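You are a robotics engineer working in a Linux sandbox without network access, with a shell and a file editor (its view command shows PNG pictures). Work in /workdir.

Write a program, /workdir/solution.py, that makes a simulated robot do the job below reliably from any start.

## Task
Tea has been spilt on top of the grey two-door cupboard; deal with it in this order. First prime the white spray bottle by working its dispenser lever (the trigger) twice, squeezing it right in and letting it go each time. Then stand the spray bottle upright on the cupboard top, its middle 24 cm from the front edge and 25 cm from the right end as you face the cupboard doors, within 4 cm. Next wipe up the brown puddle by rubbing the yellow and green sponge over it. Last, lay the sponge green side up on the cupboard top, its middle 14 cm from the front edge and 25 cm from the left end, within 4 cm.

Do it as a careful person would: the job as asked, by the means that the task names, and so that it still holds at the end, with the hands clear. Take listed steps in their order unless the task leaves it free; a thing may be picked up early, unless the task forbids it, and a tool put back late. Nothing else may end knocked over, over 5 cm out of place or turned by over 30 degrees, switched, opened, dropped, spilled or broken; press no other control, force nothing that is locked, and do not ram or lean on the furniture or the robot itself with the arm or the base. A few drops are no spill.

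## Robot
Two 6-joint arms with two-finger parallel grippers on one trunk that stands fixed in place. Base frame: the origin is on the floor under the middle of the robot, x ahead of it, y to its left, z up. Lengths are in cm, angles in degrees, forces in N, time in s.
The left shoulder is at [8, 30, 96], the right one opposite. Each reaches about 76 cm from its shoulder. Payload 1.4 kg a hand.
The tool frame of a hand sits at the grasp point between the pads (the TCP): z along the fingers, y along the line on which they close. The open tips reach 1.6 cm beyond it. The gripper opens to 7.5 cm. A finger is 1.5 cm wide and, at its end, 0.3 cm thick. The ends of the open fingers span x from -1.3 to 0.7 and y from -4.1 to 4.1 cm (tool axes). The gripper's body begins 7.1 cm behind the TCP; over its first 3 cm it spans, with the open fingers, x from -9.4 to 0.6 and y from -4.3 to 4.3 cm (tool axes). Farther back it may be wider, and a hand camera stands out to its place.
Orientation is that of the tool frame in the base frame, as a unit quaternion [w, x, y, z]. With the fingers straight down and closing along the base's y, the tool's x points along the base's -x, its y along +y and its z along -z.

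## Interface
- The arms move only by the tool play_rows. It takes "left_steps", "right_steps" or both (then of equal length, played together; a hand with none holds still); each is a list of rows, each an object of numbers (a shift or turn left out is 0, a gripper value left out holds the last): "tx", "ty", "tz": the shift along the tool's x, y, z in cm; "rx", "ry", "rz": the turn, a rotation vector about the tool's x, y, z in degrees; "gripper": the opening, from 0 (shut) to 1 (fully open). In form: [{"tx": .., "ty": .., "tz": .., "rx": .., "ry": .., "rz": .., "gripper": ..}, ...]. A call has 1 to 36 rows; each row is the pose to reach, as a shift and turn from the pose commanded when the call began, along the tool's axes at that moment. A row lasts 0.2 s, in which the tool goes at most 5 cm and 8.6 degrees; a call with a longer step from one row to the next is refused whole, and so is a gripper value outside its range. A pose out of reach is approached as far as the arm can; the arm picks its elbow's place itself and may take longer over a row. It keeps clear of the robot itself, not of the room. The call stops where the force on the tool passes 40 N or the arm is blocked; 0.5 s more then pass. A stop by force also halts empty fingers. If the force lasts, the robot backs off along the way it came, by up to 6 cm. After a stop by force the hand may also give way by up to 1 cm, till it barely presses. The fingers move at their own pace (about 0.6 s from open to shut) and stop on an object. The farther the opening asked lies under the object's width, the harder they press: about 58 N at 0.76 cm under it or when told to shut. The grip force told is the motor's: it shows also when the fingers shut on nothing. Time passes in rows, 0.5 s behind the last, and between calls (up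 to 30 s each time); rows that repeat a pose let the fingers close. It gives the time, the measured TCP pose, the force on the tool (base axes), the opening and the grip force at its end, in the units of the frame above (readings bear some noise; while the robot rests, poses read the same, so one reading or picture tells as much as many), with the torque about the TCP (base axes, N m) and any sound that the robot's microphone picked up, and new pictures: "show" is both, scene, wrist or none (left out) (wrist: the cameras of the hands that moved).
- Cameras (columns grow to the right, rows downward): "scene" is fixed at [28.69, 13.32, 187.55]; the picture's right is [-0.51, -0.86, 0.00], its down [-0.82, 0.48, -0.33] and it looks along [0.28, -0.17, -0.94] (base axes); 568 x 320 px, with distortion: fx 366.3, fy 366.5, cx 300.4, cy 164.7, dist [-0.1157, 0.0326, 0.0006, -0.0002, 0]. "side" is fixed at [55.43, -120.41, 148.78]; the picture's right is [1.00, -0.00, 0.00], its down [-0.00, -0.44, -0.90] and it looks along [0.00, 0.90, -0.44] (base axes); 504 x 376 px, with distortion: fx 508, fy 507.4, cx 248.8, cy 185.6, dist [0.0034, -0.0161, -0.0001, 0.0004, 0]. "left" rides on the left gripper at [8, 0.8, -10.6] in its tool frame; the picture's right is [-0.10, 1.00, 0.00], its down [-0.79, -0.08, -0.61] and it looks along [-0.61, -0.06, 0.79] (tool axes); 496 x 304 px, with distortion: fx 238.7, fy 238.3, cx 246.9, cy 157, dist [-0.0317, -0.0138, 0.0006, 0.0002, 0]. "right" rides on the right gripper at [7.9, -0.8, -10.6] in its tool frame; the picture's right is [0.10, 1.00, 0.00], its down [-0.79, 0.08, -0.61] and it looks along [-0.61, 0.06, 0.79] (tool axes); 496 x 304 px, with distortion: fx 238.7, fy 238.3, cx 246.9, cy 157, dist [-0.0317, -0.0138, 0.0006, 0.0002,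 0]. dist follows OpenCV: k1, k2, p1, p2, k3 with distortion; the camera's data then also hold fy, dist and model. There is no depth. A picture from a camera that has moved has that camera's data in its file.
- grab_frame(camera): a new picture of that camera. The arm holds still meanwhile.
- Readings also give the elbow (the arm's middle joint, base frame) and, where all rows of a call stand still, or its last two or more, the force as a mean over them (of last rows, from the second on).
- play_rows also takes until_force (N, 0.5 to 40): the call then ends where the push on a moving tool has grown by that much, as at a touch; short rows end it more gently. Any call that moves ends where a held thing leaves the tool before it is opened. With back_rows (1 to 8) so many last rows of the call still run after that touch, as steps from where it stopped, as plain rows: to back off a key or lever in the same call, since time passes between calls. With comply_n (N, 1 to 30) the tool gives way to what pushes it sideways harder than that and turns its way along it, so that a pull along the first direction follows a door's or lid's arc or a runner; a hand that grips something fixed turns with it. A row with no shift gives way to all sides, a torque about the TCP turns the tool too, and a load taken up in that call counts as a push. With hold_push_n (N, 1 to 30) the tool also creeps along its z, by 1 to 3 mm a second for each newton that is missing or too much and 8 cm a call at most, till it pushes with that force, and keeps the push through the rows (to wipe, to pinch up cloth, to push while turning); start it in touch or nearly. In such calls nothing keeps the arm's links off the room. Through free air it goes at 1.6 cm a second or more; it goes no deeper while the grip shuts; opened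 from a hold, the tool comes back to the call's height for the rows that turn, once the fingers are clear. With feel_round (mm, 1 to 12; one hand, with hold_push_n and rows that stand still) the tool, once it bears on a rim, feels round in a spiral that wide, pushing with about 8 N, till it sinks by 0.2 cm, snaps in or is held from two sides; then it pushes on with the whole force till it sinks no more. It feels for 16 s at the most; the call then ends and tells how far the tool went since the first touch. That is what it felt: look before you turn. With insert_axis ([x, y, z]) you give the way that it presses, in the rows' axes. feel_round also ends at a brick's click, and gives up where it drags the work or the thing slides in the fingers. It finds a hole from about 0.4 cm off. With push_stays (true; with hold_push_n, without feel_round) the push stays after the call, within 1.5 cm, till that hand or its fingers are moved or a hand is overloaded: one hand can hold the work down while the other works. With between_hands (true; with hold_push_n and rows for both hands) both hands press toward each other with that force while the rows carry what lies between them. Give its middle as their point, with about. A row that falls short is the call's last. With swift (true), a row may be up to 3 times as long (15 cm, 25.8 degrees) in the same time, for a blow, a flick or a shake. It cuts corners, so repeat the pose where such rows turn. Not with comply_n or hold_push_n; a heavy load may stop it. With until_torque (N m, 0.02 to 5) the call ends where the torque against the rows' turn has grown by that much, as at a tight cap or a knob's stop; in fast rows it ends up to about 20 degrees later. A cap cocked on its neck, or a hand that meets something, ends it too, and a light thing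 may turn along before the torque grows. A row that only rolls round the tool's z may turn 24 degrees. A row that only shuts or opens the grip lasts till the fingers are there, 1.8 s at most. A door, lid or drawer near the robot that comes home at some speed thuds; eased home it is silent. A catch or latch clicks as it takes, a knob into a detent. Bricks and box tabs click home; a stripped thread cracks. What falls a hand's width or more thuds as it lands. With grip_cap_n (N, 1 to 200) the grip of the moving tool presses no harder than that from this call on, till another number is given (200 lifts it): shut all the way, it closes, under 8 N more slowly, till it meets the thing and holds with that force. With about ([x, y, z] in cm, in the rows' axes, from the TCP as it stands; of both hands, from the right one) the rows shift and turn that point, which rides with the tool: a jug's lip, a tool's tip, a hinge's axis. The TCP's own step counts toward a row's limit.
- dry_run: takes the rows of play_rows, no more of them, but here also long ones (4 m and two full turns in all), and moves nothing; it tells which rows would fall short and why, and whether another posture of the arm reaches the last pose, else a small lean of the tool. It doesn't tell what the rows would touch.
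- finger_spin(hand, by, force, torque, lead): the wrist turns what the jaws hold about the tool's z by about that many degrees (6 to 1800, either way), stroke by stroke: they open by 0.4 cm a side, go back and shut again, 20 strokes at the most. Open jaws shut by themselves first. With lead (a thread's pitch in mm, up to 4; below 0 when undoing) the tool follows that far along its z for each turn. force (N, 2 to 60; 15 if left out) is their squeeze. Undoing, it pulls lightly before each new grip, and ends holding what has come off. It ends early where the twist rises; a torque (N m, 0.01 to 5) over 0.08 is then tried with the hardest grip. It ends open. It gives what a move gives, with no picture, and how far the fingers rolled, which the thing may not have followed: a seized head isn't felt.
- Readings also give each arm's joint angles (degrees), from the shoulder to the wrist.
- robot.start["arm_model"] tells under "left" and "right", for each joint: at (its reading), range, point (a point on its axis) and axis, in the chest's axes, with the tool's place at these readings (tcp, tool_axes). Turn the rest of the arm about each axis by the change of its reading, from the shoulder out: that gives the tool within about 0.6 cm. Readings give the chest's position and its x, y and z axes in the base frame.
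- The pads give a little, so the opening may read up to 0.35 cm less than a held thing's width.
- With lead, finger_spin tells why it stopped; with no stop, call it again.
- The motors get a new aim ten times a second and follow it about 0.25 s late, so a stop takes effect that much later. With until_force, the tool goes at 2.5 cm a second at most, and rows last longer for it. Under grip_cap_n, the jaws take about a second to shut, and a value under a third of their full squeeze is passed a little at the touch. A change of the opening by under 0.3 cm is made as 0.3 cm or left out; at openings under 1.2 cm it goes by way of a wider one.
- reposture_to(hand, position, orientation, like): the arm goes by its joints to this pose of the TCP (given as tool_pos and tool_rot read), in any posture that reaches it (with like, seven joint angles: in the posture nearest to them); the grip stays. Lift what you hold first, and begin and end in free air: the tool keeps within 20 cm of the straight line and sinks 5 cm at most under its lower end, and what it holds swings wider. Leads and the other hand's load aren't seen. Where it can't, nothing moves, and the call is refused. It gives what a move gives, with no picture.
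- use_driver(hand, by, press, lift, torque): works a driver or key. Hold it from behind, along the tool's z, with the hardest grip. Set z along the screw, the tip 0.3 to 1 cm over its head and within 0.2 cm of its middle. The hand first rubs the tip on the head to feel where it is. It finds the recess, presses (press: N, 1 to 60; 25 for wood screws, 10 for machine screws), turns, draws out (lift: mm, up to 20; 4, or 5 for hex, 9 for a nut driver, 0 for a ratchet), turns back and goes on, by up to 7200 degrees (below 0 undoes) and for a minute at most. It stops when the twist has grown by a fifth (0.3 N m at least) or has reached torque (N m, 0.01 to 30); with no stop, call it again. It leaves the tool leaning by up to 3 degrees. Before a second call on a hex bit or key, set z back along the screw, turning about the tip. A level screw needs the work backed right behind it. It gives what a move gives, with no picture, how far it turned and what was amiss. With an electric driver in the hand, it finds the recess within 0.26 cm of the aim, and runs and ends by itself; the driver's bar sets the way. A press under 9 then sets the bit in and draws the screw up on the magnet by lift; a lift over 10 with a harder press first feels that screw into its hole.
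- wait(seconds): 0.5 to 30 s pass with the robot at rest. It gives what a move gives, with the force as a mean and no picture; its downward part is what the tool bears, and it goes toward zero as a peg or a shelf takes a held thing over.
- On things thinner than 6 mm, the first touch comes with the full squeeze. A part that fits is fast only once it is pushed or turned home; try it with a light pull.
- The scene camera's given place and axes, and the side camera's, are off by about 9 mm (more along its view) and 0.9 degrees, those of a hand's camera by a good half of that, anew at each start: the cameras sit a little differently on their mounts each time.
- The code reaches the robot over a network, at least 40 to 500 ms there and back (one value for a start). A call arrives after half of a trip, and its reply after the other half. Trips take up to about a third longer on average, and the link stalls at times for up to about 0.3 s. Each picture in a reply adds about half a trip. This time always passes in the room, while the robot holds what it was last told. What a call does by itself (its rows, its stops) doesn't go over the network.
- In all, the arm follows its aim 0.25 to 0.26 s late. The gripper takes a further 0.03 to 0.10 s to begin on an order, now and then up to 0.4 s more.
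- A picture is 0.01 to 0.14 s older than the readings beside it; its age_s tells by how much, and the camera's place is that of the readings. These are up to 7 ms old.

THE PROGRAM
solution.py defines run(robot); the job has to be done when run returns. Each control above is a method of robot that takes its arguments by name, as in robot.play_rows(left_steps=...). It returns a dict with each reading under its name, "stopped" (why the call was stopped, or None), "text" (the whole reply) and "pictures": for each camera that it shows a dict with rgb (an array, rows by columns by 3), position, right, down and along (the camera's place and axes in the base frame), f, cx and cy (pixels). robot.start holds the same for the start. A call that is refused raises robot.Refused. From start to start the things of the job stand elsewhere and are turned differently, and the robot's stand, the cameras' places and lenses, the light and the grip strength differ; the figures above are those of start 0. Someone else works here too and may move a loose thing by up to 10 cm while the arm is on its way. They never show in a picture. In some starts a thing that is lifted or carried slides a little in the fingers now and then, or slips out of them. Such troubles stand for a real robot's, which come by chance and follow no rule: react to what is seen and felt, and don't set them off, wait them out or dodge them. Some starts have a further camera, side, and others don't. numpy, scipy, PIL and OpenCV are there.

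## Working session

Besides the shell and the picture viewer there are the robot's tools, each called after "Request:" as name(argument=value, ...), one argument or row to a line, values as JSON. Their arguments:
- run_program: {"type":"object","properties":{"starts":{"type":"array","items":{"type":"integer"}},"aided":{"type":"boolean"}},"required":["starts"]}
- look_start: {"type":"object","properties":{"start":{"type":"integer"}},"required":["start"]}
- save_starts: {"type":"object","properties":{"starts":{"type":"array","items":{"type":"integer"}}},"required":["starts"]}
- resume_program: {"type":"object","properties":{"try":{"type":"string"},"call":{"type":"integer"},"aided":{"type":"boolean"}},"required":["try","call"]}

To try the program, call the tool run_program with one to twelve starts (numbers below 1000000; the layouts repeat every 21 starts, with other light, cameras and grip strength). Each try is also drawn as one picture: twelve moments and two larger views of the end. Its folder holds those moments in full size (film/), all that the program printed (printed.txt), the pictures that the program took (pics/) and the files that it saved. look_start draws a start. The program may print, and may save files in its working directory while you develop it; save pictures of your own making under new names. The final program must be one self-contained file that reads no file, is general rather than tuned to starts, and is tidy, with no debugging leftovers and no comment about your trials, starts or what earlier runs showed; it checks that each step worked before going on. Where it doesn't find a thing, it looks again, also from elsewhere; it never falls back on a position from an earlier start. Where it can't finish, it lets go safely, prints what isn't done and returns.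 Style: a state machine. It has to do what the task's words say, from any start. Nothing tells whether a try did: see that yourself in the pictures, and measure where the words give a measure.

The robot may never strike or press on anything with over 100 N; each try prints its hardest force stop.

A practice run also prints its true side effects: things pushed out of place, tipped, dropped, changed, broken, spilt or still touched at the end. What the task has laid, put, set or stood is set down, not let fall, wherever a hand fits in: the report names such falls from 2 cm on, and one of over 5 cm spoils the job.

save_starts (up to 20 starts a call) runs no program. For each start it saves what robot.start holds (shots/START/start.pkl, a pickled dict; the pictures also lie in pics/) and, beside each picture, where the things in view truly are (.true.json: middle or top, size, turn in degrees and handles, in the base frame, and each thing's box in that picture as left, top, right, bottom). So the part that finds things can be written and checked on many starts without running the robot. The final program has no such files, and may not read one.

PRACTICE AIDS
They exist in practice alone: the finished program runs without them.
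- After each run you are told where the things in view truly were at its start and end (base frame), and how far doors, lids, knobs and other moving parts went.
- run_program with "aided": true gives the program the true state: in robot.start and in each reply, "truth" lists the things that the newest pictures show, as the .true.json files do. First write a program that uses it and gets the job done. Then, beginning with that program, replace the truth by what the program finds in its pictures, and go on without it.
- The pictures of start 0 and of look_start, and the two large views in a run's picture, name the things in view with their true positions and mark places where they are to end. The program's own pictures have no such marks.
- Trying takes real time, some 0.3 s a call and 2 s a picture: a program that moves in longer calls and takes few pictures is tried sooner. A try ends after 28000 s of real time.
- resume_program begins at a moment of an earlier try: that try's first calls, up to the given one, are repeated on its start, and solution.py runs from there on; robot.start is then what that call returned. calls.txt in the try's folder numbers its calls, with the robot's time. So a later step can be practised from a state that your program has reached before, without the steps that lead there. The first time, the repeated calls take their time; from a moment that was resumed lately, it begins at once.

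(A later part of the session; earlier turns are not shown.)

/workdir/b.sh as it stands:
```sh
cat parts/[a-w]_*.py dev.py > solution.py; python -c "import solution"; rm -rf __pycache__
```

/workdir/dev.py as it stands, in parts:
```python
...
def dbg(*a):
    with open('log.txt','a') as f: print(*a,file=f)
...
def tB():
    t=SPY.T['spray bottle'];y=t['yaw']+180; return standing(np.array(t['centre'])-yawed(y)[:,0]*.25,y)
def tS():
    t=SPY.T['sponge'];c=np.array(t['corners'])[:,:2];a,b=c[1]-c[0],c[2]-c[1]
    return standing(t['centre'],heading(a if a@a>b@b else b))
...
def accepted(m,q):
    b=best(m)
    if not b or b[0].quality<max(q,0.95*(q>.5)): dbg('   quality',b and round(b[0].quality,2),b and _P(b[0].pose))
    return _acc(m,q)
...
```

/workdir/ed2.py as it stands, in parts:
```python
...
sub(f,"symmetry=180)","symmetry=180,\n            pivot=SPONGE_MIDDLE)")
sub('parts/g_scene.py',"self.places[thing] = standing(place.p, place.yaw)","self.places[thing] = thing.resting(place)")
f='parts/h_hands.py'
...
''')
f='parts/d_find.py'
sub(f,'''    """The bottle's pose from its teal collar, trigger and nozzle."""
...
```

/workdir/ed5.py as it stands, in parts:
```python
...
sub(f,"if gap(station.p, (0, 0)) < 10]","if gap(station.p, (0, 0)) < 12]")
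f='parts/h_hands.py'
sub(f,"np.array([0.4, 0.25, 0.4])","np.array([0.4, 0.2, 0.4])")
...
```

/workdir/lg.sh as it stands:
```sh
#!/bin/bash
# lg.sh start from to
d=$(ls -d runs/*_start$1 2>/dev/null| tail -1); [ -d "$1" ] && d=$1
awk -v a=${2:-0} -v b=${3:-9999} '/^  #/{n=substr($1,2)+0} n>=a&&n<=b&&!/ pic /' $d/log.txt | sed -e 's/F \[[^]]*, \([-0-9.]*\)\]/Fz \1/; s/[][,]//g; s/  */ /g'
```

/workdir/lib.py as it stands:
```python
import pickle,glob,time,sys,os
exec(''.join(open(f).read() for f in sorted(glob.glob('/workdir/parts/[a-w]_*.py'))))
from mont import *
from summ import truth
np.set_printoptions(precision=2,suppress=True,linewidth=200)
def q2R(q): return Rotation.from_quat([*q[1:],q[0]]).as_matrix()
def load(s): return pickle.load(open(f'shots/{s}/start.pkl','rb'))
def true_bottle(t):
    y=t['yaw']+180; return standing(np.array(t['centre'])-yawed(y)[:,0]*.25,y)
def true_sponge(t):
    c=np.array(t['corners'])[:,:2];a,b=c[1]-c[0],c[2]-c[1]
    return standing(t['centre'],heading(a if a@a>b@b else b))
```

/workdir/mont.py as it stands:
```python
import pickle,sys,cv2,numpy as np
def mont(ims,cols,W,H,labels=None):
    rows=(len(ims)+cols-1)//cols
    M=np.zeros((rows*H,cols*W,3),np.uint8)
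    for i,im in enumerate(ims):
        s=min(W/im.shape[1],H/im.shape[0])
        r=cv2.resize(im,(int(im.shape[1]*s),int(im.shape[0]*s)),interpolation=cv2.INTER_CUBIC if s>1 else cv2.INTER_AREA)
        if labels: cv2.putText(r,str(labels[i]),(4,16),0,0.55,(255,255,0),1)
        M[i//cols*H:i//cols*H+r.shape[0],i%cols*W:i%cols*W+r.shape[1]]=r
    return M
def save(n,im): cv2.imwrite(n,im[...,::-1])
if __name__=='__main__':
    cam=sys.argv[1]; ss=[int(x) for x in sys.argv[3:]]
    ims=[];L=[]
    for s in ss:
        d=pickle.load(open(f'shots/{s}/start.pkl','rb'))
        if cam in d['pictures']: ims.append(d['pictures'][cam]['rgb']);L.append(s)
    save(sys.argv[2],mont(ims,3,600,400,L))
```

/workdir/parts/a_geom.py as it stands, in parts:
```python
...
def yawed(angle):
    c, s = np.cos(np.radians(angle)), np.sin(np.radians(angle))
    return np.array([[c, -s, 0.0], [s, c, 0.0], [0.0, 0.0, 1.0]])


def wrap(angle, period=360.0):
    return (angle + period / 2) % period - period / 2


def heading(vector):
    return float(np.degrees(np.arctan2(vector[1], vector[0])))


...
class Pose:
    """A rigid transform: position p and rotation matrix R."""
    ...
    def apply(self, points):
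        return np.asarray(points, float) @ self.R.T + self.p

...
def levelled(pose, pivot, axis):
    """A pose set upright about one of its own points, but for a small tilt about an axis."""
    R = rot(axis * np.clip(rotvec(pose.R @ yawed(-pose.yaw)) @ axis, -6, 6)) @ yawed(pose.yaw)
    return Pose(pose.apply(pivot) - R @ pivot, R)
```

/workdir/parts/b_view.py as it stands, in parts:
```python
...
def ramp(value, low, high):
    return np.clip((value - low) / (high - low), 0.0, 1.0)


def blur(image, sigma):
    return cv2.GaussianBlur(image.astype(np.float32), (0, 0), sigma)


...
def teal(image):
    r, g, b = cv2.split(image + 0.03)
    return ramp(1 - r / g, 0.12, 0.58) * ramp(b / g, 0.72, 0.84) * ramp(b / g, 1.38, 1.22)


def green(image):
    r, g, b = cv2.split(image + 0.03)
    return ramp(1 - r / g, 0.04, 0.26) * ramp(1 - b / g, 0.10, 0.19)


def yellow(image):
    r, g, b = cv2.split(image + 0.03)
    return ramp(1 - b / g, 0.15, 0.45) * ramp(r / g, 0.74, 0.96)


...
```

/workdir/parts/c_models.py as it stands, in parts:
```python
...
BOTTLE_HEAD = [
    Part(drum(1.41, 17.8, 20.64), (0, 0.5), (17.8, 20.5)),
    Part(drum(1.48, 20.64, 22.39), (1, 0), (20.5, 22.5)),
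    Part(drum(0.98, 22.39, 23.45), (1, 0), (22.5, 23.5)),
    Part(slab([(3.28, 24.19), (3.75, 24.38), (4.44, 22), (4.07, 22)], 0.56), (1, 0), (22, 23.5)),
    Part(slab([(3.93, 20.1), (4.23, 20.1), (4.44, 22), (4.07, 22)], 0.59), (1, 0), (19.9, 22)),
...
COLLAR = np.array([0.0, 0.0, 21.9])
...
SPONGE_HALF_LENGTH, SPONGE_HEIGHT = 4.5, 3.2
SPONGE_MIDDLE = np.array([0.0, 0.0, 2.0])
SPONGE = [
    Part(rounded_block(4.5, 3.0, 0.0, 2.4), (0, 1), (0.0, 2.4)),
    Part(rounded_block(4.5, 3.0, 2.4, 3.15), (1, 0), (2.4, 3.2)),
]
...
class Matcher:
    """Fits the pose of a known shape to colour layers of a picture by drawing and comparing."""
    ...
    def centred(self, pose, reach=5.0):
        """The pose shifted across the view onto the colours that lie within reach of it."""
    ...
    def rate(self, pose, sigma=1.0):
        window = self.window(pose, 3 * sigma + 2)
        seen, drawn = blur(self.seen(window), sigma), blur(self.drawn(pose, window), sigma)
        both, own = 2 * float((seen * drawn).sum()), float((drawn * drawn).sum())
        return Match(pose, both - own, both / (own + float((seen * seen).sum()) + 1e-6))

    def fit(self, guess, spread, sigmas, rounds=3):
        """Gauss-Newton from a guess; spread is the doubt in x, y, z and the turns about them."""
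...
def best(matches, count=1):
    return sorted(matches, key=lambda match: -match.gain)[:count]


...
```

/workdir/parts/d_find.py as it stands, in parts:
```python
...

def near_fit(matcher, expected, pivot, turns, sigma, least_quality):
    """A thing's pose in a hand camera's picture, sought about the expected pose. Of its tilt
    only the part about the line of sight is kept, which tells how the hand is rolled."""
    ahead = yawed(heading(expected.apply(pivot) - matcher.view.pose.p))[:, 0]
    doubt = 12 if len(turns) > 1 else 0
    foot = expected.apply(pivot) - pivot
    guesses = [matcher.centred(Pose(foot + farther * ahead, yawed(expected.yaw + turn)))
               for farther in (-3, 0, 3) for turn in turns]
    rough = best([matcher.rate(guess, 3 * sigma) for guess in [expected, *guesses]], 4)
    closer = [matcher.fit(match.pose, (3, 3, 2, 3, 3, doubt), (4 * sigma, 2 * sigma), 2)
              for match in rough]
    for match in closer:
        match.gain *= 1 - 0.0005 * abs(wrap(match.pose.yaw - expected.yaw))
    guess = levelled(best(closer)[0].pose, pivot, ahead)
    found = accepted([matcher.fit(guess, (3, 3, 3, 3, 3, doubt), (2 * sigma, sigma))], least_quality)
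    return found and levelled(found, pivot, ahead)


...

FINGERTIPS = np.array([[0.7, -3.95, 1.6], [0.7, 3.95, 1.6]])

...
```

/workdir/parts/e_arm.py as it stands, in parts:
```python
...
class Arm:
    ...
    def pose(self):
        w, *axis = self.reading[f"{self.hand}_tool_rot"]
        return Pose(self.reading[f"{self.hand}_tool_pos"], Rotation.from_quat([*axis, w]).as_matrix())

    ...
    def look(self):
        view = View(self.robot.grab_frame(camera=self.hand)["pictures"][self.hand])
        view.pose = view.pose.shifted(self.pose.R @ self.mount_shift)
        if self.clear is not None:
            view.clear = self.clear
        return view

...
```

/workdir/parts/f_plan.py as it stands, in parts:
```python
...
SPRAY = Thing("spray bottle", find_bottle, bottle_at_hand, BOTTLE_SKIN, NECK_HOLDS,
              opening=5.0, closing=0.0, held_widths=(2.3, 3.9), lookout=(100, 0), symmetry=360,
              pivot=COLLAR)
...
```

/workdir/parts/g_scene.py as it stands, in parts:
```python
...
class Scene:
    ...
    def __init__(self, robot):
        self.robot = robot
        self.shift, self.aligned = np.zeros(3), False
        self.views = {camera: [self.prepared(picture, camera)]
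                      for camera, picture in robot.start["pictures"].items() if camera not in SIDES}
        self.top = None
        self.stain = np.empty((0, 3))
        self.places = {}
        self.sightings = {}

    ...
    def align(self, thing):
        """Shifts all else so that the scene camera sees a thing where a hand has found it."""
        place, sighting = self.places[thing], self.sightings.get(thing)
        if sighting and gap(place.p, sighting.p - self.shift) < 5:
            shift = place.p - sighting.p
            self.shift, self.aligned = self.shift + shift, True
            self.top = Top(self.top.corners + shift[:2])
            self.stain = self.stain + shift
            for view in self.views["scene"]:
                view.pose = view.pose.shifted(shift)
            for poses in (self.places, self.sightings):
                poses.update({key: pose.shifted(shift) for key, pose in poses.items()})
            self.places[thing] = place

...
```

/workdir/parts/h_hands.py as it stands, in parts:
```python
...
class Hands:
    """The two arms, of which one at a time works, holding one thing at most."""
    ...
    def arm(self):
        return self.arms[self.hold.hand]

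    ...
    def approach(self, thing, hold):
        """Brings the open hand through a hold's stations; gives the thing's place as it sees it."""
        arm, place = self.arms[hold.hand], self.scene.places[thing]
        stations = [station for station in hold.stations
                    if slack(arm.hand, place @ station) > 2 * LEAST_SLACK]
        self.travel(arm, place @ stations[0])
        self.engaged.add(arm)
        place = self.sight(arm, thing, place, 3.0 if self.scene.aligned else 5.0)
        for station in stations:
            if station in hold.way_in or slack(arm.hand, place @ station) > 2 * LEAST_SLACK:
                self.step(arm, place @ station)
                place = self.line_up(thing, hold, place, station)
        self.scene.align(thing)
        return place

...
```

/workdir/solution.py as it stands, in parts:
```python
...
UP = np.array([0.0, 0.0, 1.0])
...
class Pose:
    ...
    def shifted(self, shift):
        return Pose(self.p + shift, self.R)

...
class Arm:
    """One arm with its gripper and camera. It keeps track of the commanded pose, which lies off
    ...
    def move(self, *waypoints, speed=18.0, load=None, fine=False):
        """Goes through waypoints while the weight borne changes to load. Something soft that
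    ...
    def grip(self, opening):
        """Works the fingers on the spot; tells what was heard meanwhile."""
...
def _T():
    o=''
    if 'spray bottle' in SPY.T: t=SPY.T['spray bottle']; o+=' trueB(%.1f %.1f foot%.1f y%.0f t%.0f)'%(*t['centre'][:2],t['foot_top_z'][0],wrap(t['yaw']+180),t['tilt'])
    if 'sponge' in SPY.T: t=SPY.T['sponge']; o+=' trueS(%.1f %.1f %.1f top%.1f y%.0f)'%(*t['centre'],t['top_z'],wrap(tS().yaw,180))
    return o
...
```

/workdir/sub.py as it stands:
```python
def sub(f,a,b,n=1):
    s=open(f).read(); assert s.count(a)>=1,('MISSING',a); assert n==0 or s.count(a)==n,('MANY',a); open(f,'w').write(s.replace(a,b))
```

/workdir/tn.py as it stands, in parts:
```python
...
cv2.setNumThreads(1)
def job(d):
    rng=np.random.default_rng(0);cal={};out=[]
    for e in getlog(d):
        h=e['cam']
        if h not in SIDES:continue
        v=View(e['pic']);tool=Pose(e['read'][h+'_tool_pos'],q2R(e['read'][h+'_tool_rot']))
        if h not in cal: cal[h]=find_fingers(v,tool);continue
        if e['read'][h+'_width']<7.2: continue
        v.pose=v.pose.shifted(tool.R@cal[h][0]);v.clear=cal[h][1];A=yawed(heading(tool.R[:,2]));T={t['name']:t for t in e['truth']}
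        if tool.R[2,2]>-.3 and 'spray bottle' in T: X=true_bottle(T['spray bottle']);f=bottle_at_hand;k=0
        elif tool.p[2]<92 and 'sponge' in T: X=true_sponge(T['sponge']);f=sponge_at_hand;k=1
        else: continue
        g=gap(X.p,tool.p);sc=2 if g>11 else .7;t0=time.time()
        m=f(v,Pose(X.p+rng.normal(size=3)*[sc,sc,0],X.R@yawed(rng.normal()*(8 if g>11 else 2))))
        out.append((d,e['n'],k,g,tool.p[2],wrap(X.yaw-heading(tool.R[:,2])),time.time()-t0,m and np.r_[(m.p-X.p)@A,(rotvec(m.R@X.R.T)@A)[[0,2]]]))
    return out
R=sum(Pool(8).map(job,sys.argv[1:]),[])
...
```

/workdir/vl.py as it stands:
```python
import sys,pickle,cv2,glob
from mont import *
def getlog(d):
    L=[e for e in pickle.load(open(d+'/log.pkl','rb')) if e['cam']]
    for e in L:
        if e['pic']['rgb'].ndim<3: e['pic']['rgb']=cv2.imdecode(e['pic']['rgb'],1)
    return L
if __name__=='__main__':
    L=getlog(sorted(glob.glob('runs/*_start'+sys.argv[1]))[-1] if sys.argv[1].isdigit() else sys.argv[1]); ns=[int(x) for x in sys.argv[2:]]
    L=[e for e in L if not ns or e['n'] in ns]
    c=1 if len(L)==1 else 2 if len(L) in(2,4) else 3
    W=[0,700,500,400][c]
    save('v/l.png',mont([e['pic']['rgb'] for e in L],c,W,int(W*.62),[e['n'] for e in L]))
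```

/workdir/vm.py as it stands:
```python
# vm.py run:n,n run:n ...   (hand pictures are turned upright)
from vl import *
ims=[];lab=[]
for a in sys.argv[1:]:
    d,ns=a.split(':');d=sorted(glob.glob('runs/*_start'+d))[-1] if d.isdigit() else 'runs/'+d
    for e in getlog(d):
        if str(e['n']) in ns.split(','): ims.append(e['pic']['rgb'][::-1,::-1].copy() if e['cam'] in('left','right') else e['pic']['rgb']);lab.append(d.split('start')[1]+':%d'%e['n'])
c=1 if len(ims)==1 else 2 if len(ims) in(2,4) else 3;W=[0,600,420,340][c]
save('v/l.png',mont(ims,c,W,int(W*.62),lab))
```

View /workdir/v/l.png

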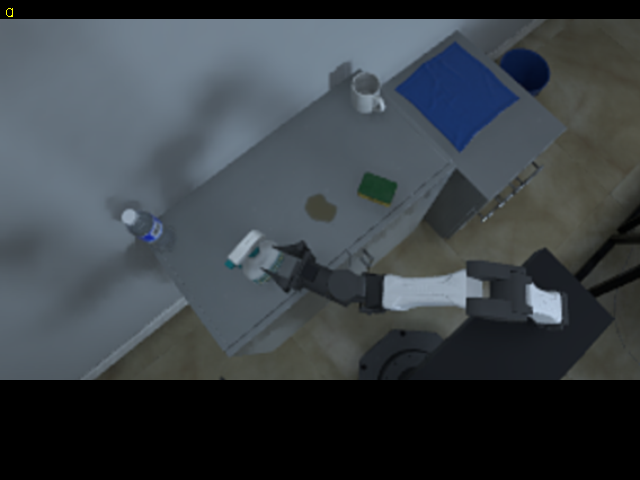

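```bash
cd /workdir && cat > ed6.py <<'E'
from sub import sub
f='parts/d_find.py'
s=open(f).read()
a=s.index("def near_fit(");b=s.index("FINGERTIPS =")
s=s[:a]+'''def near_fit(matcher, expected, pivot, yaw_doubt, sigma, least_quality):
    """A thing's pose in a hand camera's picture, sought about the expected pose. Of its tilt
    only the part about the line of sight is kept, which tells how the hand is rolled."""
    middle = expected.apply(pivot)
    ahead = yawed(heading(middle - matcher.view.pose.p))[:, 0]
    guesses = [matcher.centred(Pose(middle - pivot + farther * ahead, yawed(expected.yaw)))
               for farther in (-4, -2, 0, 2, 4)]
    rough = best([matcher.rate(guess, 3 * sigma) for guess in [expected, *guesses]], 3)
    spread = (3, 3, 3, 3, 3, yaw_doubt)
    closer = best(matcher.fit(match.pose, spread, (4 * sigma, 2 * sigma), 2) for match in rough)
    guess = levelled(closer[0].pose, pivot, ahead)
    found = accepted([matcher.fit(guess, spread, (2 * sigma, sigma))], least_quality)
    return found and levelled(found, pivot, ahead)


def bottle_at_hand(view, expected):
    """The bottle's pose from its teal parts; seen end on, it keeps the yaw that is expected."""
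    matcher = Matcher(view, BOTTLE_HEAD, [teal(blur(view.image, 0.5))])
    end_on = abs(wrap(heading(expected.apply(COLLAR) - view.pose.p) - expected.yaw, 180)) < 25
    return near_fit(matcher, expected, COLLAR, 0 if end_on else 8, 1.0, 0.8)


def sponge_at_hand(view, expected):
    """The sponge's pose; seen edge on, it keeps the yaw that is expected."""
    image = blur(view.image, 0.8)
    matcher = Matcher(view, SPONGE, [green(image), ramp(yellow(image), 0.3, 0.9)], 2)
    edge_on = view.pose.p[2] - expected.p[2] < SPONGE_HEIGHT + 5
    return near_fit(matcher, expected, SPONGE_MIDDLE, 0 if edge_on else 8, 1.5, 0.85)


'''+s[b:]
open(f,'w').write(s)
E
python ed6.py; cat >> dev.py <<'E'
_cg=Hands.check_grip
def _cg2(h):
    if SPY.T:
        h.arm.look();P=h.arm.pose;A=yawed(heading(P.R[:,2]));t=SPY.T[h.thing.name]
        dbg('HELD',(np.array(t['centre'])-P.p)@A,'yaw%.0f tilt%s'%(wrap((tB() if h.thing is SPRAY else tS()).yaw-heading(P.R[:,2]),h.thing.symmetry),t.get('tilt')),t.get('foot_top_z') or t.get('top_z'),'w',h.arm.width)
    _cg(h)
Hands.check_grip=_cg2
E
sed -i 's/np.r_\[(m.p-X.p)@A/np.r_[(m.apply(PV[k])-X.apply(PV[k]))@A/; s/^def job(d):/PV=[COLLAR,SPONGE_MIDDLE]\ndef job(d):/; s/(8 if g>11 else 2)/3/' tn.py; OMP_NUM_THREADS=1 python tn.py runs/016* runs/014*; sh b.sh
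```

```text
0 196 [-0.33  0.12  0.4  -0.65  0.45] [0.95 0.45 1.16 2.73 2.96] 0.3541068215759433
1 159 [-0.2  -0.12 -0.11 -0.27  0.46] [0.29 0.54 0.68 2.41 3.  ] 0.3287426060850515
016_start15 41 0 [21. 98.  1.] [ 3.31  0.67  0.83 -1.32 -0.68]
016_start3 82 0 [19. 99. 80.] [ 1.84  0.6  -1.9  -2.08 10.35]
014_start19 38 0 [ 22.  99. -73.] [-1.69  0.37  2.61  3.35 -0.36]
014_start19 41 0 [ 22. 101. -75.] [-1.46  0.21  2.81  3.22 -0.63]
```

```bash
cd /workdir && python - <<'E'
from sub import sub
sub('parts/h_hands.py',"3.0 if self.scene.aligned else 5.0","5.5")
sub('parts/g_scene.py',"self.shift, self.aligned = np.zeros(3), False","self.shift = np.zeros(3)")
sub('parts/g_scene.py',"self.shift, self.aligned = self.shift + shift, True","self.shift = self.shift + shift")
E
sh b.sh
```

```text
(no output)
```

Request:
run_program(
  starts=[3,1,10,11,14,17,18,21,22,23,24,25],
  aided=true,
)

```text
start 3: the program ran to its end; ended at 445 s after 263 calls; force stops 0; side effects: sponge tipped; sponge on the floor; sponge was dropped, not set down; picture: runs/017_start3/film.png
truly, at the start (base frame, cm): spray bottle middle [59.2, 13.6, 93.5], turned -74.0 degrees; supply cupboard top top [69.8, -5.0, 80.0], turned -90.0 degrees; sponge middle [56.6, -22.0, 81.6]; mug middle [78.0, -38.0, 84.7], turned 180.0 degrees; filled water bottle middle [82.8, 30.0, 91.0], turned -180.0 degrees
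truly, at the end (base frame, cm): spray bottle trigger middle [74.8, -16.0, 102.5], turned to -0.0 degrees (shut 0.0, open 20.0); spray bottle middle [74.6, -19.6, 93.5], turned -93.0 degrees; supply cupboard top top [69.8, -5.0, 80.0], turned -90.0 degrees; sponge middle [23.4, 30.0, 1.6]; bottle cap middle [82.8, 30.0, 101.6], turned 180.0 degrees
truly, parts that move: spray bottle trigger turns from 0 (shut) to 20 (open) degrees: -0 at the start, -0 to 20 on the way, -0 at the end; right supply cupboard door turns from 0 (shut) to 108 (open) degrees: 0 at the start, 0 to 0 on the way, 0 at the end; left supply cupboard door turns from 0 (shut) to 108 (open) degrees: 0 at the start, 0 to 0 on the way, 0 at the end
Stopped because the sponge is not to be seen. Not done: laying the sponge in its place.

start 1: the program ran to its end; ended at 269 s after 192 calls; force stops 0; side effects: none; picture: runs/017_start1/film.png
truly, at the start (base frame, cm): spray bottle trigger middle [61.7, 13.6, 102.5], turned to -0.0 degrees (shut 0.0, open 20.0); spray bottle middle [64.9, 15.4, 93.5], turned 28.0 degrees; supply cupboard top top [74.8, 0.0, 80.0], turned -90.0 degrees; sponge middle [63.3, -24.2, 81.6]; mug middle [83.0, -33.0, 84.7], turned 180.0 degrees
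truly, at the end (base frame, cm): spray bottle trigger middle [76.5, -16.0, 102.5], turned to -0.0 degrees (shut 0.0, open 20.0); spray bottle middle [80.0, -14.9, 93.5], turned 18.0 degrees; supply cupboard top top [74.8, 0.0, 80.0], turned -90.0 degrees; sponge middle [69.8, 15.2, 81.6]
truly, parts that move: spray bottle trigger turns from 0 (shut) to 20 (open) degrees: -0 at the start, -0 to 20 on the way, -0 at the end; right supply cupboard door turns from 0 (shut) to 108 (open) degrees: 0 at the start, 0 to 0 on the way, 0 at the end; left supply cupboard door turns from 0 (shut) to 108 (open) degrees: 0 at the start, 0 to 0 on the way, 0 at the end

start 10: the program ran to its end; ended at 237 s after 187 calls; force stops 0; side effects: none; picture: runs/017_start10/film.png
truly, at the start (base frame, cm): spray bottle middle [60.2, 17.5, 93.5], turned -91.0 degrees; supply cupboard top top [69.8, 0.0, 80.0], turned -90.0 degrees; sponge middle [56.8, -24.6, 81.6]; mug middle [78.0, -33.0, 84.7], turned 180.0 degrees; filled water bottle middle [82.8, 35.0, 91.0], turned -180.0 degrees
truly, at the end (base frame, cm): spray bottle trigger middle [77.7, -13.5, 102.5], turned to -0.0 degrees (shut 0.0, open 20.0); spray bottle middle [74.5, -15.4, 93.5], turned -150.0 degrees; supply cupboard top top [69.8, 0.0, 80.0], turned -90.0 degrees; sponge middle [64.6, 14.9, 81.6]; bottle cap middle [82.8, 35.0, 101.6], turned 180.0 degrees; mug middle [78.0, -33.0, 84.7], turned 180.0 degrees; filled water bottle middle [82.8, 35.0, 91.0], turned -180.0 degrees
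truly, parts that move: spray bottle trigger turns from 0 (shut) to 20 (open) degrees: -0 at the start, -0 to 20 on the way, -0 at the end; right supply cupboard door turns from 0 (shut) to 108 (open) degrees: 0 at the start, 0 to 0 on the way, 0 at the end; left supply cupboard door turns from 0 (shut) to 108 (open) degrees: 0 at the start, 0 to 0 on the way, 0 at the end

start 11: the program ran to its end; ended at 249 s after 192 calls; force stops 0; side effects: none; picture: runs/017_start11/film.png
truly, at the start (base frame, cm): spray bottle trigger middle [65.5, 10.1, 102.5], turned to -0.0 degrees (shut 0.0, open 20.0); spray bottle middle [63.4, 13.1, 93.5], turned 124.0 degrees; supply cupboard top top [69.8, 0.0, 80.0], turned -90.0 degrees; sponge middle [58.4, -26.0, 81.6]; mug middle [78.0, -33.0, 84.7], turned 180.0 degrees; filled water bottle middle [82.8, 35.0, 91.0], turned -180.0 degrees
truly, at the end (base frame, cm): spray bottle trigger middle [75.7, -18.1, 102.5], turned to -0.0 degrees (shut 0.0, open 20.0); spray bottle middle [75.6, -14.4, 93.5], turned 91.0 degrees; supply cupboard top top [69.8, 0.0, 80.0], turned -90.0 degrees; sponge middle [64.2, 13.5, 81.6]; bottle cap middle [82.8, 35.0, 101.6], turned 180.0 degrees; filled water bottle middle [82.8, 35.0, 91.0], turned -180.0 degrees
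truly, parts that move: spray bottle trigger turns from 0 (shut) to 20 (open) degrees: -0 at the start, -0 to 20 on the way, -0 at the end; right supply cupboard door turns from 0 (shut) to 108 (open) degrees: 0 at the start, 0 to 0 on the way, 0 at the end; left supply cupboard door turns from 0 (shut) to 108 (open) degrees: 0 at the start, 0 to 0 on the way, 0 at the end

start 14: the program ran to its end; ended at 316 s after 238 calls; force stops 0; side effects: none; picture: runs/017_start14/film.png
truly, at the start (base frame, cm): spray bottle trigger middle [58.9, 17.6, 102.5], turned to -0.0 degrees (shut 0.0, open 20.0); spray bottle middle [55.2, 17.1, 93.5], turned -173.0 degrees; supply cupboard top top [69.8, 0.0, 80.0], turned -90.0 degrees; sponge middle [57.1, -14.8, 81.6]; mug middle [78.0, -33.0, 84.7], turned 180.0 degrees; filled water bottle middle [82.8, 35.0, 91.0], turned -180.0 degrees
truly, at the end (base frame, cm): spray bottle trigger middle [75.0, -18.4, 102.5], turned to -0.0 degrees (shut 0.0, open 20.0); spray bottle middle [74.3, -14.8, 93.5], turned 100.0 degrees; supply cupboard top top [69.8, 0.0, 80.0], turned -90.0 degrees; sponge middle [63.8, 14.0, 81.6]; bottle cap middle [82.8, 35.0, 101.6], turned 180.0 degrees; mug middle [78.0, -33.0, 84.7], turned 180.0 degrees
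truly, parts that move: spray bottle trigger turns from 0 (shut) to 20 (open) degrees: -0 at the start, -0 to 20 on the way, -0 at the end; right supply cupboard door turns from 0 (shut) to 108 (open) degrees: 0 at the start, 0 to 0 on the way, 0 at the end; left supply cupboard door turns from 0 (shut) to 108 (open) degrees: 0 at the start, 0 to 0 on the way, 0 at the end

start 17: the program ran to its end; ended at 345 s after 233 calls; force stops 0; side effects: none; picture: runs/017_start17/film.png
truly, at the start (base frame, cm): spray bottle trigger middle [64.6, 9.8, 102.5], turned to -0.0 degrees (shut 0.0, open 20.0); spray bottle middle [60.9, 9.1, 93.5], turned -170.0 degrees; supply cupboard top top [74.8, -5.0, 80.0], turned -90.0 degrees; sponge middle [63.1, -25.9, 81.6]
truly, at the end (base frame, cm): spray bottle trigger middle [82.9, -21.3, 102.5], turned to -0.0 degrees (shut 0.0, open 20.0); spray bottle middle [79.2, -21.1, 93.5], turned 177.0 degrees; supply cupboard top top [74.8, -5.0, 80.0], turned -90.0 degrees; sponge middle [70.2, 9.0, 81.6]
truly, parts that move: spray bottle trigger turns from 0 (shut) to 20 (open) degrees: -0 at the start, -0 to 20 on the way, -0 at the end; right supply cupboard door turns from 0 (shut) to 108 (open) degrees: 0 at the start, 0 to 0 on the way, 0 at the end; left supply cupboard door turns from 0 (shut) to 108 (open) degrees: 0 at the start, 0 to 0 on the way, 0 at the end

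start 18: the program ran to its end; ended at 263 s after 185 calls; force stops 0; side effects: none; picture: runs/017_start18/film.png
truly, at the start (base frame, cm): spray bottle trigger middle [60.4, 9.9, 102.5], turned to -0.0 degrees (shut 0.0, open 20.0); spray bottle middle [60.1, 13.6, 93.5], turned 95.0 degrees; supply cupboard top top [74.8, 0.0, 80.0], turned -90.0 degrees; sponge middle [61.6, -21.6, 81.6]; mug middle [83.0, -33.0, 84.7], turned 180.0 degrees
truly, at the end (base frame, cm): spray bottle trigger middle [80.2, -18.2, 102.5], turned to -0.0 degrees (shut 0.0, open 20.0); spray bottle middle [79.4, -14.7, 93.5], turned 102.0 degrees; supply cupboard top top [74.8, 0.0, 80.0], turned -90.0 degrees; sponge middle [69.0, 14.6, 81.6]
truly, parts that move: spray bottle trigger turns from 0 (shut) to 20 (open) degrees: -0 at the start, -0 to 20 on the way, -0 at the end; right supply cupboard door turns from 0 (shut) to 108 (open) degrees: 0 at the start, 0 to 0 on the way, 0 at the end; left supply cupboard door turns from 0 (shut) to 108 (open) degrees: 0 at the start, 0 to 0 on the way, 0 at the end

start 21: the program ran to its end; ended at 259 s after 187 calls; force stops 0; side effects: none; picture: runs/017_start21/film.png
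truly, at the start (base frame, cm): spray bottle trigger middle [62.1, 21.5, 102.5], turned to -0.0 degrees (shut 0.0, open 20.0); spray bottle middle [60.2, 18.3, 93.5], turned -121.0 degrees; supply cupboard top top [69.8, 0.0, 80.0], turned -90.0 degrees; sponge middle [60.3, -21.6, 81.6]; mug middle [78.0, -33.0, 84.7], turned 180.0 degrees; filled water bottle middle [82.8, 35.0, 91.0], turned -180.0 degrees
truly, at the end (base frame, cm): spray bottle trigger middle [77.4, -17.9, 102.5], turned to -0.0 degrees (shut 0.0, open 20.0); spray bottle middle [74.0, -16.6, 93.5], turned 160.0 degrees; supply cupboard top top [69.8, 0.0, 80.0], turned -90.0 degrees; sponge middle [64.3, 14.0, 81.6]; bottle cap middle [82.8, 35.0, 101.6], turned 180.0 degrees; filled water bottle middle [82.8, 35.0, 91.0], turned -180.0 degrees; mug middle [78.0, -33.0, 84.7], turned 180.0 degrees
truly, parts that move: spray bottle trigger turns from 0 (shut) to 20 (open) degrees: -0 at the start, -0 to 20 on the way, -0 at the end; right supply cupboard door turns from 0 (shut) to 108 (open) degrees: 0 at the start, 0 to 0 on the way, 0 at the end; left supply cupboard door turns from 0 (shut) to 108 (open) degrees: 0 at the start, 0 to 0 on the way, 0 at the end

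start 22: the program ran to its end; ended at 281 s after 185 calls; force stops 0; side effects: none; picture: runs/017_start22/film.png
truly, at the start (base frame, cm): spray bottle trigger middle [61.7, 13.6, 102.5], turned to -0.0 degrees (shut 0.0, open 20.0); spray bottle middle [64.9, 15.4, 93.5], turned 28.0 degrees; supply cupboard top top [74.8, 0.0, 80.0], turned -90.0 degrees; sponge middle [63.3, -24.2, 81.6]; mug middle [83.0, -33.0, 84.7], turned 180.0 degrees
truly, at the end (base frame, cm): spray bottle trigger middle [76.3, -16.7, 102.5], turned to -0.0 degrees (shut 0.0, open 20.0); spray bottle middle [79.8, -15.4, 93.5], turned 20.0 degrees; supply cupboard top top [74.8, 0.0, 80.0], turned -90.0 degrees; sponge middle [69.5, 14.9, 81.6]
truly, parts that move: spray bottle trigger turns from 0 (shut) to 20 (open) degrees: -0 at the start, -0 to 20 on the way, -0 at the end; right supply cupboard door turns from 0 (shut) to 108 (open) degrees: 0 at the start, 0 to 0 on the way, 0 at the end; left supply cupboard door turns from 0 (shut) to 108 (open) degrees: 0 at the start, 0 to 0 on the way, 0 at the end

start 23: the program ran to its end; ended at 260 s after 188 calls; force stops 0; side effects: none; picture: runs/017_start23/film.png
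truly, at the start (base frame, cm): spray bottle trigger middle [57.0, 10.3, 102.5], turned to -0.0 degrees (shut 0.0, open 20.0); spray bottle middle [58.8, 7.1, 93.5], turned -61.0 degrees; supply cupboard top top [69.8, -10.0, 80.0], turned -90.0 degrees; sponge middle [53.3, -26.7, 81.6]; mug middle [78.0, -43.0, 84.7], turned 180.0 degrees; filled water bottle middle [82.8, 25.0, 91.0], turned -180.0 degrees
truly, at the end (base frame, cm): spray bottle trigger middle [75.4, -20.9, 102.5], turned to -0.0 degrees (shut 0.0, open 20.0); spray bottle middle [74.6, -24.5, 93.5], turned -102.0 degrees; supply cupboard top top [69.8, -10.0, 80.0], turned -90.0 degrees; sponge middle [64.2, 3.9, 81.6]; bottle cap middle [82.8, 25.0, 101.6], turned 180.0 degrees
truly, parts that move: spray bottle trigger turns from 0 (shut) to 20 (open) degrees: -0 at the start, -0 to 20 on the way, -0 at the end; right supply cupboard door turns from 0 (shut) to 108 (open) degrees: 0 at the start, 0 to 0 on the way, 0 at the end; left supply cupboard door turns from 0 (shut) to 108 (open) degrees: 0 at the start, 0 to 0 on the way, 0 at the end

start 24: the program ran to its end; ended at 244 s after 182 calls; force stops 0; side effects: none; picture: runs/017_start24/film.png
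truly, at the start (base frame, cm): spray bottle trigger middle [58.3, 17.2, 102.5], turned to -0.0 degrees (shut 0.0, open 20.0); spray bottle middle [59.2, 13.6, 93.5], turned -74.0 degrees; supply cupboard top top [69.8, -5.0, 80.0], turned -90.0 degrees; sponge middle [56.6, -22.0, 81.6]; mug middle [78.0, -38.0, 84.7], turned 180.0 degrees; filled water bottle middle [82.8, 30.0, 91.0], turned -180.0 degrees
truly, at the end (base frame, cm): spray bottle trigger middle [73.7, -15.7, 102.5], turned to -0.0 degrees (shut 0.0, open 20.0); spray bottle middle [73.7, -19.4, 93.5], turned -90.0 degrees; supply cupboard top top [69.8, -5.0, 80.0], turned -90.0 degrees; sponge middle [64.3, 9.6, 81.6]; bottle cap middle [82.8, 30.0, 101.6], turned 180.0 degrees
truly, parts that move: spray bottle trigger turns from 0 (shut) to 20 (open) degrees: -0 at the start, -0 to 20 on the way, -0 at the end; right supply cupboard door turns from 0 (shut) to 108 (open) degrees: 0 at the start, 0 to 0 on the way, 0 at the end; left supply cupboard door turns from 0 (shut) to 108 (open) degrees: 0 at the start, 0 to 0 on the way, 0 at the end

start 25: the program ran to its end; ended at 271 s after 191 calls; force stops 0; side effects: none; picture: runs/017_start25/film.png
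truly, at the start (base frame, cm): spray bottle trigger middle [64.9, 17.5, 102.5], turned to -0.0 degrees (shut 0.0, open 20.0); spray bottle middle [62.4, 14.9, 93.5], turned -134.0 degrees; supply cupboard top top [74.8, 0.0, 80.0], turned -90.0 degrees; sponge middle [62.1, -20.2, 81.6]; mug middle [83.0, -33.0, 84.7], turned 180.0 degrees
truly, at the end (base frame, cm): spray bottle trigger middle [82.6, -12.0, 102.5], turned to -0.0 degrees (shut 0.0, open 20.0); spray bottle middle [79.0, -12.7, 93.5], turned -170.0 degrees; supply cupboard top top [74.8, 0.0, 80.0], turned -90.0 degrees; sponge middle [69.6, 13.5, 81.6]
truly, parts that move: spray bottle trigger turns from 0 (shut) to 20 (open) degrees: -0 at the start, -0 to 20 on the way, -0 at the end; right supply cupboard door turns from 0 (shut) to 108 (open) degrees: 0 at the start, 0 to 0 on the way, 0 at the end; left supply cupboard door turns from 0 (shut) to 108 (open) degrees: 0 at the start, 0 to 0 on the way, 0 at the end
```

```bash
cd /workdir && cat > sb.sh <<'E'
#!/bin/bash
# setbacks only, for a run number
for d in $(ls -d runs/$1_*); do echo -n "${d#runs/}: "; awk '/^  #/{n=$1} /^==/{s=substr($2,1,5);c[s]++} /^!!|REFUSED|^Trace|Error/{printf "[%s %s %s] ", s,n,substr($0,4,48)} END{for(k in c) if(c[k]>2||(k=="WIPE"&&c[k]>1)) printf "%s*%d ",k,c[k]}' $d/log.txt | cut -c1-330; echo; done | grep -v '^$'
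E
chmod +x sb.sh; ./sb.sh 017; cat > hs.py <<'E'
# jumps of the held thing in the hand
import sys,re,glob,numpy as np
for f in sorted(glob.glob('runs/%s_*/log.txt'%sys.argv[1])):
    prev=None
    for l in open(f):
        if l.startswith('  #'): n=l.split()[0]
        if l.startswith('approach'): prev=None
        if l.startswith('HELD'):
            v=np.array([float(x) for x in re.findall(r'-?\d+\.?\d*',l)[:3]])
            if prev is not None and np.abs(v-prev[0]).max()>0.9: print(f[9:-8],n,re.sub(' +',' ',prev[1][5:].strip()+' -> '+l[5:].strip()))
            prev=v,l
E
python hs.py 017
```

```text
017_start1: 
017_start10: 
017_start11: 
017_start14: [PRIME #13 the hand can't follow] 
017_start17: [PRIME #15 the spray bottle is not where it was] 
017_start18: 
017_start21: 
017_start22: 
017_start23: 
017_start24: 
017_start25: 
017_start3: [LAY_S #151 the sponge is not to be seen] [LAY_S #165 the sponge is not to be seen] [LAY_S #179 the sponge is not to be seen] [LAY_S #193 the sponge is not to be seen] [LAY_S #207 the sponge is not to be seen] [LAY_S #221 the sponge is not to be seen] [LAY_S #235 the sponge is not to be seen] [LAY_S #249 the sponge is not to be 
```

```bash
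cd /workdir && S() { sed 's/trueB([^)]*)//; s/sponge //' | cut -c1-130; }; B() { sed 's/trueS.*//; s/spray bottle //' | cut -c1-130; }; grep HELD runs/017_start3/log.txt | head -8 | tr -s ' '; ./lg.sh 3 116 138 | S; echo; ./lg.sh 17 10 18 | B; ./lg.sh 14 11 18 | B; sed -i 's/| cut -c1-330; echo; done | grep -v .^$./| cut -c1-260; echo; done | grep -v -e "^$" -e ": $"/' sb.sh
```

```text
HELD [-0.47 1.37 -3.62] yaw72 tilt0 [80.0, 107.0] w 3.04
HELD [-0.5 1.38 -4.04] yaw72 tilt1 [81.8, 109.0] w 3.04
HELD [-0.44 1.39 -3.94] yaw73 tilt0 [82.2, 109.3] w 3.04
HELD [-0.44 1.29 -3.98] yaw73 tilt1 [81.9, 109.1] w 3.04
HELD [-0.48 1.18 -3.92] yaw72 tilt1 [81.7, 108.9] w 3.04
HELD [-0.45 1.06 -3.88] yaw73 tilt1 [83.6, 110.8] w 3.04
HELD [-0.49 1.05 -3.91] yaw72 tilt1 [82.0, 109.2] w 3.04
HELD [0.2 0.31 0.15] yaw-5 tiltNone 83.5 w 3.52
 #116 t173.5 R n6 55.58 -18.71 83.96 az13 p47 Fz -1.0 w 3.52 9.5 
HELD 0.06 0.61 0.14 yaw-6 tiltNone 86.1 w 3.52
 #118 t175.6 R n5 56.69 -23.08 84.14 az8 p46 Fz -0.8 w 3.52 8.8 
HELD 0.09 0.57 0.26 yaw-6 tiltNone 86.3 w 3.52
near (56.4 -23.0 82.6 y5)  trueS(56.7 -22.5 84.4 top86.3 y2)
 #120 t179.3 L n13 49.19 1.69 96.23 az-33 p55 Fz -2.6 w 7.46 0.0 
 #122 t182.9 L n13 40.78 36.01 108.09 az-0 p-0 Fz 2.8 w 7.46 0.0 
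tea 
== LAY_SPONGE
carry to (57.2 -0.9 80.0 y0) load 0.5
 #123 t185.1 R n6 56.74 -17.55 84.21 az7 p46 Fz 1.1 w 3.52 9.3 
HELD 0.12 0.44 0.29 yaw-8 tiltNone 86.5 w 3.52
 #125 t187.4 R n6 57.16 -12.0 84.04 az5 p47 Fz 0.9 w 3.52 9.1 
HELD 0.09 0.59 0.36 yaw-7 tiltNone 86.3 w 3.52
 #127 t189.6 R n6 57.26 -6.53 83.94 az4 p46 Fz -0.1 w 3.52 9.1 
HELD 0.09 0.72 0.36 yaw-7 tiltNone 86.3 w 3.52
 #129 t191.9 R n6 57.35 -0.94 83.98 az3 p47 Fz -0.1 w 3.52 8.9 
HELD -0. 0.84 0.32 yaw-6 tiltNone 86.3 w 3.52
 #131 t194.8 R n9 57.7 -0.71 81.25 az3 p46 Fz 3.4 w 3.52 9.5 
 #132 t196.5 R n5 57.57 -0.91 81.18 az3 p46 Fz 0.3 w 3.52 9.4 
 #133 t198.2 R n5 57.81 -0.85 81.58 az3 p46 Fz -0.5 w 3.52 8.8 
near (57.5 -0.8 80.0 y-0)  trueS(57.6 0.1 81.9 top83.9 y-2)
 #134 t199.5 R n2 57.86 -0.69 81.64 az3 p46 Fz -1.3 w 4.26 7.0 
 #135 t200.8 R n2 57.87 -0.73 81.62 az3 p46 Fz -1.7 w 7.46 0.2 
 #136 t203.8 R n11 46.84 -1.53 87.78 az3 p46 Fz 0.5 w 7.46 0.0 
 #137 t207.3 R n14 41.02 -36.1 108.3 az-0 p-0 Fz 1.8 w 7.46 0.0 {'heard': 'thud'}
 quality 
survey None shift 0.17 -0.4 top 69.29 -4.9  trueS(23.4 30.0 1.6 top3.2 y-37)

 #10 t15.1 L n11 40.34 7.97 98.5 az8 p2 Fz 1.5 w 7.5 0.0 
near (62.9 9.5 81.3 y8) trueB(60.9 9.1 foot80.0 y10 t0) 
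 #12 t17.4 L n5 42.73 6.45 100.1 az8 p2 Fz 2.0 w 7.5 0.1 
near (63.7 9.8 81.5 y8) trueB(60.9 9.1 foot80.0 y10 t0) 
 #14 t20.0 L n8 50.56 7.75 100.43 az8 p2 Fz -0.3 w 7.5 0.1 
near (61.1 9.4 80.8 y8) trueB(60.9 9.1 foot80.0 y10 t0) 
!! the is not where it was
 #16 t23.0 L n9 39.69 6.35 100.02 az8 p2 Fz 0.9 w 7.5 0.0 
 #17 t25.9 L n11 40.92 36.0 107.77 az0 p0 Fz -2.0 w 7.5 0.1 
== PRIME
survey (60.7 10.7 80.0 y8) shift 0. 0. top 74.85 -3.95 trueB(60.9 9.1 foot80.0 y10 t0) 
approach right psi0 az8 pitch-5 lean0 slack7.1
near (54.0 16.7 80.4 y10) trueB(55.2 17.1 foot80.0 y7 t0) 
 #12 t16.2 R n7 57.24 8.77 99.2 az103 p0 Fz -0.3 w 7.5 0.1 
near (54.6 16.8 80.8 y10) trueB(55.2 17.1 foot80.0 y7 t0) 
!! the hand can't follow
 #14 t18.2 R n6 58.35 3.84 98.65 az103 p1 Fz -0.5 w 7.5 0.0 
 #15 t22.4 R n18 40.78 -35.91 107.96 az0 p0 Fz -0.3 w 7.5 0.0 
== PRIME
survey (52.2 15.5 80.0 y5) shift 0. 0. top 66.78 -1.87 trueB(55.2 17.1 foot80.0 y7 t0) 
approach left psi0 az10 pitch2 lean0 slack5.2
 #17 t26.5 L n10 34.54 13.07 98.51 az10 p2 Fz 0.7 w 7.5 0.1 
near (56.1 16.8 80.7 y10) trueB(55.2 17.1 foot80.0 y7 t0) 
```

```bash
cd /workdir && ls runs/017_start3/film | tr '\n' ' '; python - <<'E'
from vl import *
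L={e['n']:e for e in getlog('runs/017_start3')}
ims=[L[130]['pic']['rgb'][::-1,::-1].copy()]
fs=[f for f in sorted(glob.glob('runs/017_start3/film/*')) if 195<int(f.split('_')[-1][:-5])<215]
ims+=[cv2.imread(f)[:,:,::-1] for f in fs];print(fs)
save('v/l.png',mont(ims,2,496,304,list('abcd')))
E
```

```text
00_0s.png 01_11s.png 02_44s.png 03_81s.png 04_106s.png 05_135s.png 06_196s.png 07_247s.png 08_313s.png 09_366s.png 10_415s.png 11_445s.png ['runs/017_start3/film/06_196s.png']
```

View /workdir/v/l.png

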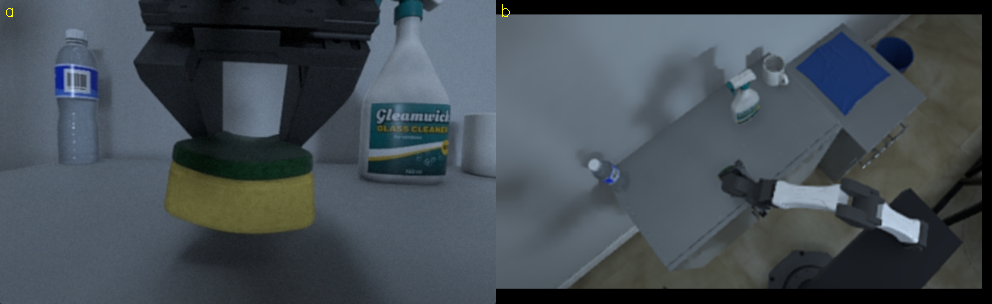

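```bash
cd /workdir && sh b.sh && cat > x3.py <<'E'

def _run(robot):
    arm=Arm(robot,'right')
    def L(): arm.look();dbg('XX',_T())
    L();arm.grip(7.5);L()
    p=arm.pose;ahead=yawed(heading(p.R[:,2]))[:,0]
    for b in (2,4,7,11):
        arm.move(p.shifted(b*(0.6*UP-ahead)),speed=8);L()
E
cat x3.py >> solution.py
```

```text
(no output)
```

Request:
resume_program(
  try="017_start3",
  call=134,
  aided=true,
)

```text
start 3: the program ran to its end; ended at 210 s after 11 calls; force stops 0; side effects: none; picture: runs/018_start3/film.png
truly, at the start (base frame, cm): spray bottle middle [59.2, 13.6, 93.5], turned -74.0 degrees; supply cupboard top top [69.8, -5.0, 80.0], turned -90.0 degrees; sponge middle [56.6, -22.0, 81.6]; mug middle [78.0, -38.0, 84.7], turned 180.0 degrees; filled water bottle middle [82.8, 30.0, 91.0], turned -180.0 degrees
truly, at the end (base frame, cm): spray bottle trigger middle [74.8, -16.0, 102.5], turned to -0.0 degrees (shut 0.0, open 20.0); spray bottle middle [74.6, -19.6, 93.5], turned -93.0 degrees; supply cupboard top top [69.8, -5.0, 80.0], turned -90.0 degrees; sponge middle [57.9, 0.1, 81.6]; bottle cap middle [82.8, 30.0, 101.6], turned 180.0 degrees
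truly, parts that move: right supply cupboard door turns from 0 (shut) to 108 (open) degrees: 0 at the start, 0 to 0 on the way, 0 at the end; left supply cupboard door turns from 0 (shut) to 108 (open) degrees: 0 at the start, 0 to 0 on the way, 0 at the end; spray bottle trigger turns from 0 (shut) to 20 (open) degrees: -0 at the start, -0 to -0 on the way, -0 at the end
```

```bash
cd /workdir && d=$(ls -d runs/018*); echo $d; ./lg.sh $d | sed 's/trueB([^)]*)//'; python vm.py ${d#runs/}:1,3,5,7,9,11
```

```text
runs/018_start3
XX  trueS(57.8 0.2 82.0 top84.1 y-3)
 #2 t201.2 R n2 57.9 -0.71 81.64 az3 p46 Fz -1.2 w 7.46 0.0 
XX  trueS(57.9 0.2 81.6 top83.2 y-6)
 #4 t203.1 R n4 56.0 -0.81 82.67 az4 p46 Fz -2.5 w 7.46 0.0 
XX  trueS(57.9 0.2 81.6 top83.2 y-6)
 #6 t204.9 R n4 54.07 -0.94 83.92 az4 p45 Fz -0.7 w 7.46 0.0 
XX  trueS(57.9 0.1 81.6 top83.2 y-4)
 #8 t207.0 R n5 51.05 -1.26 85.73 az4 p46 Fz -0.5 w 7.46 0.0 
XX  trueS(57.9 0.1 81.6 top83.2 y-4)
 #10 t209.2 R n6 46.92 -1.46 88.1 az4 p45 Fz -0.3 w 7.46 0.2 
XX  trueS(57.9 0.1 81.6 top83.2 y-4)
```

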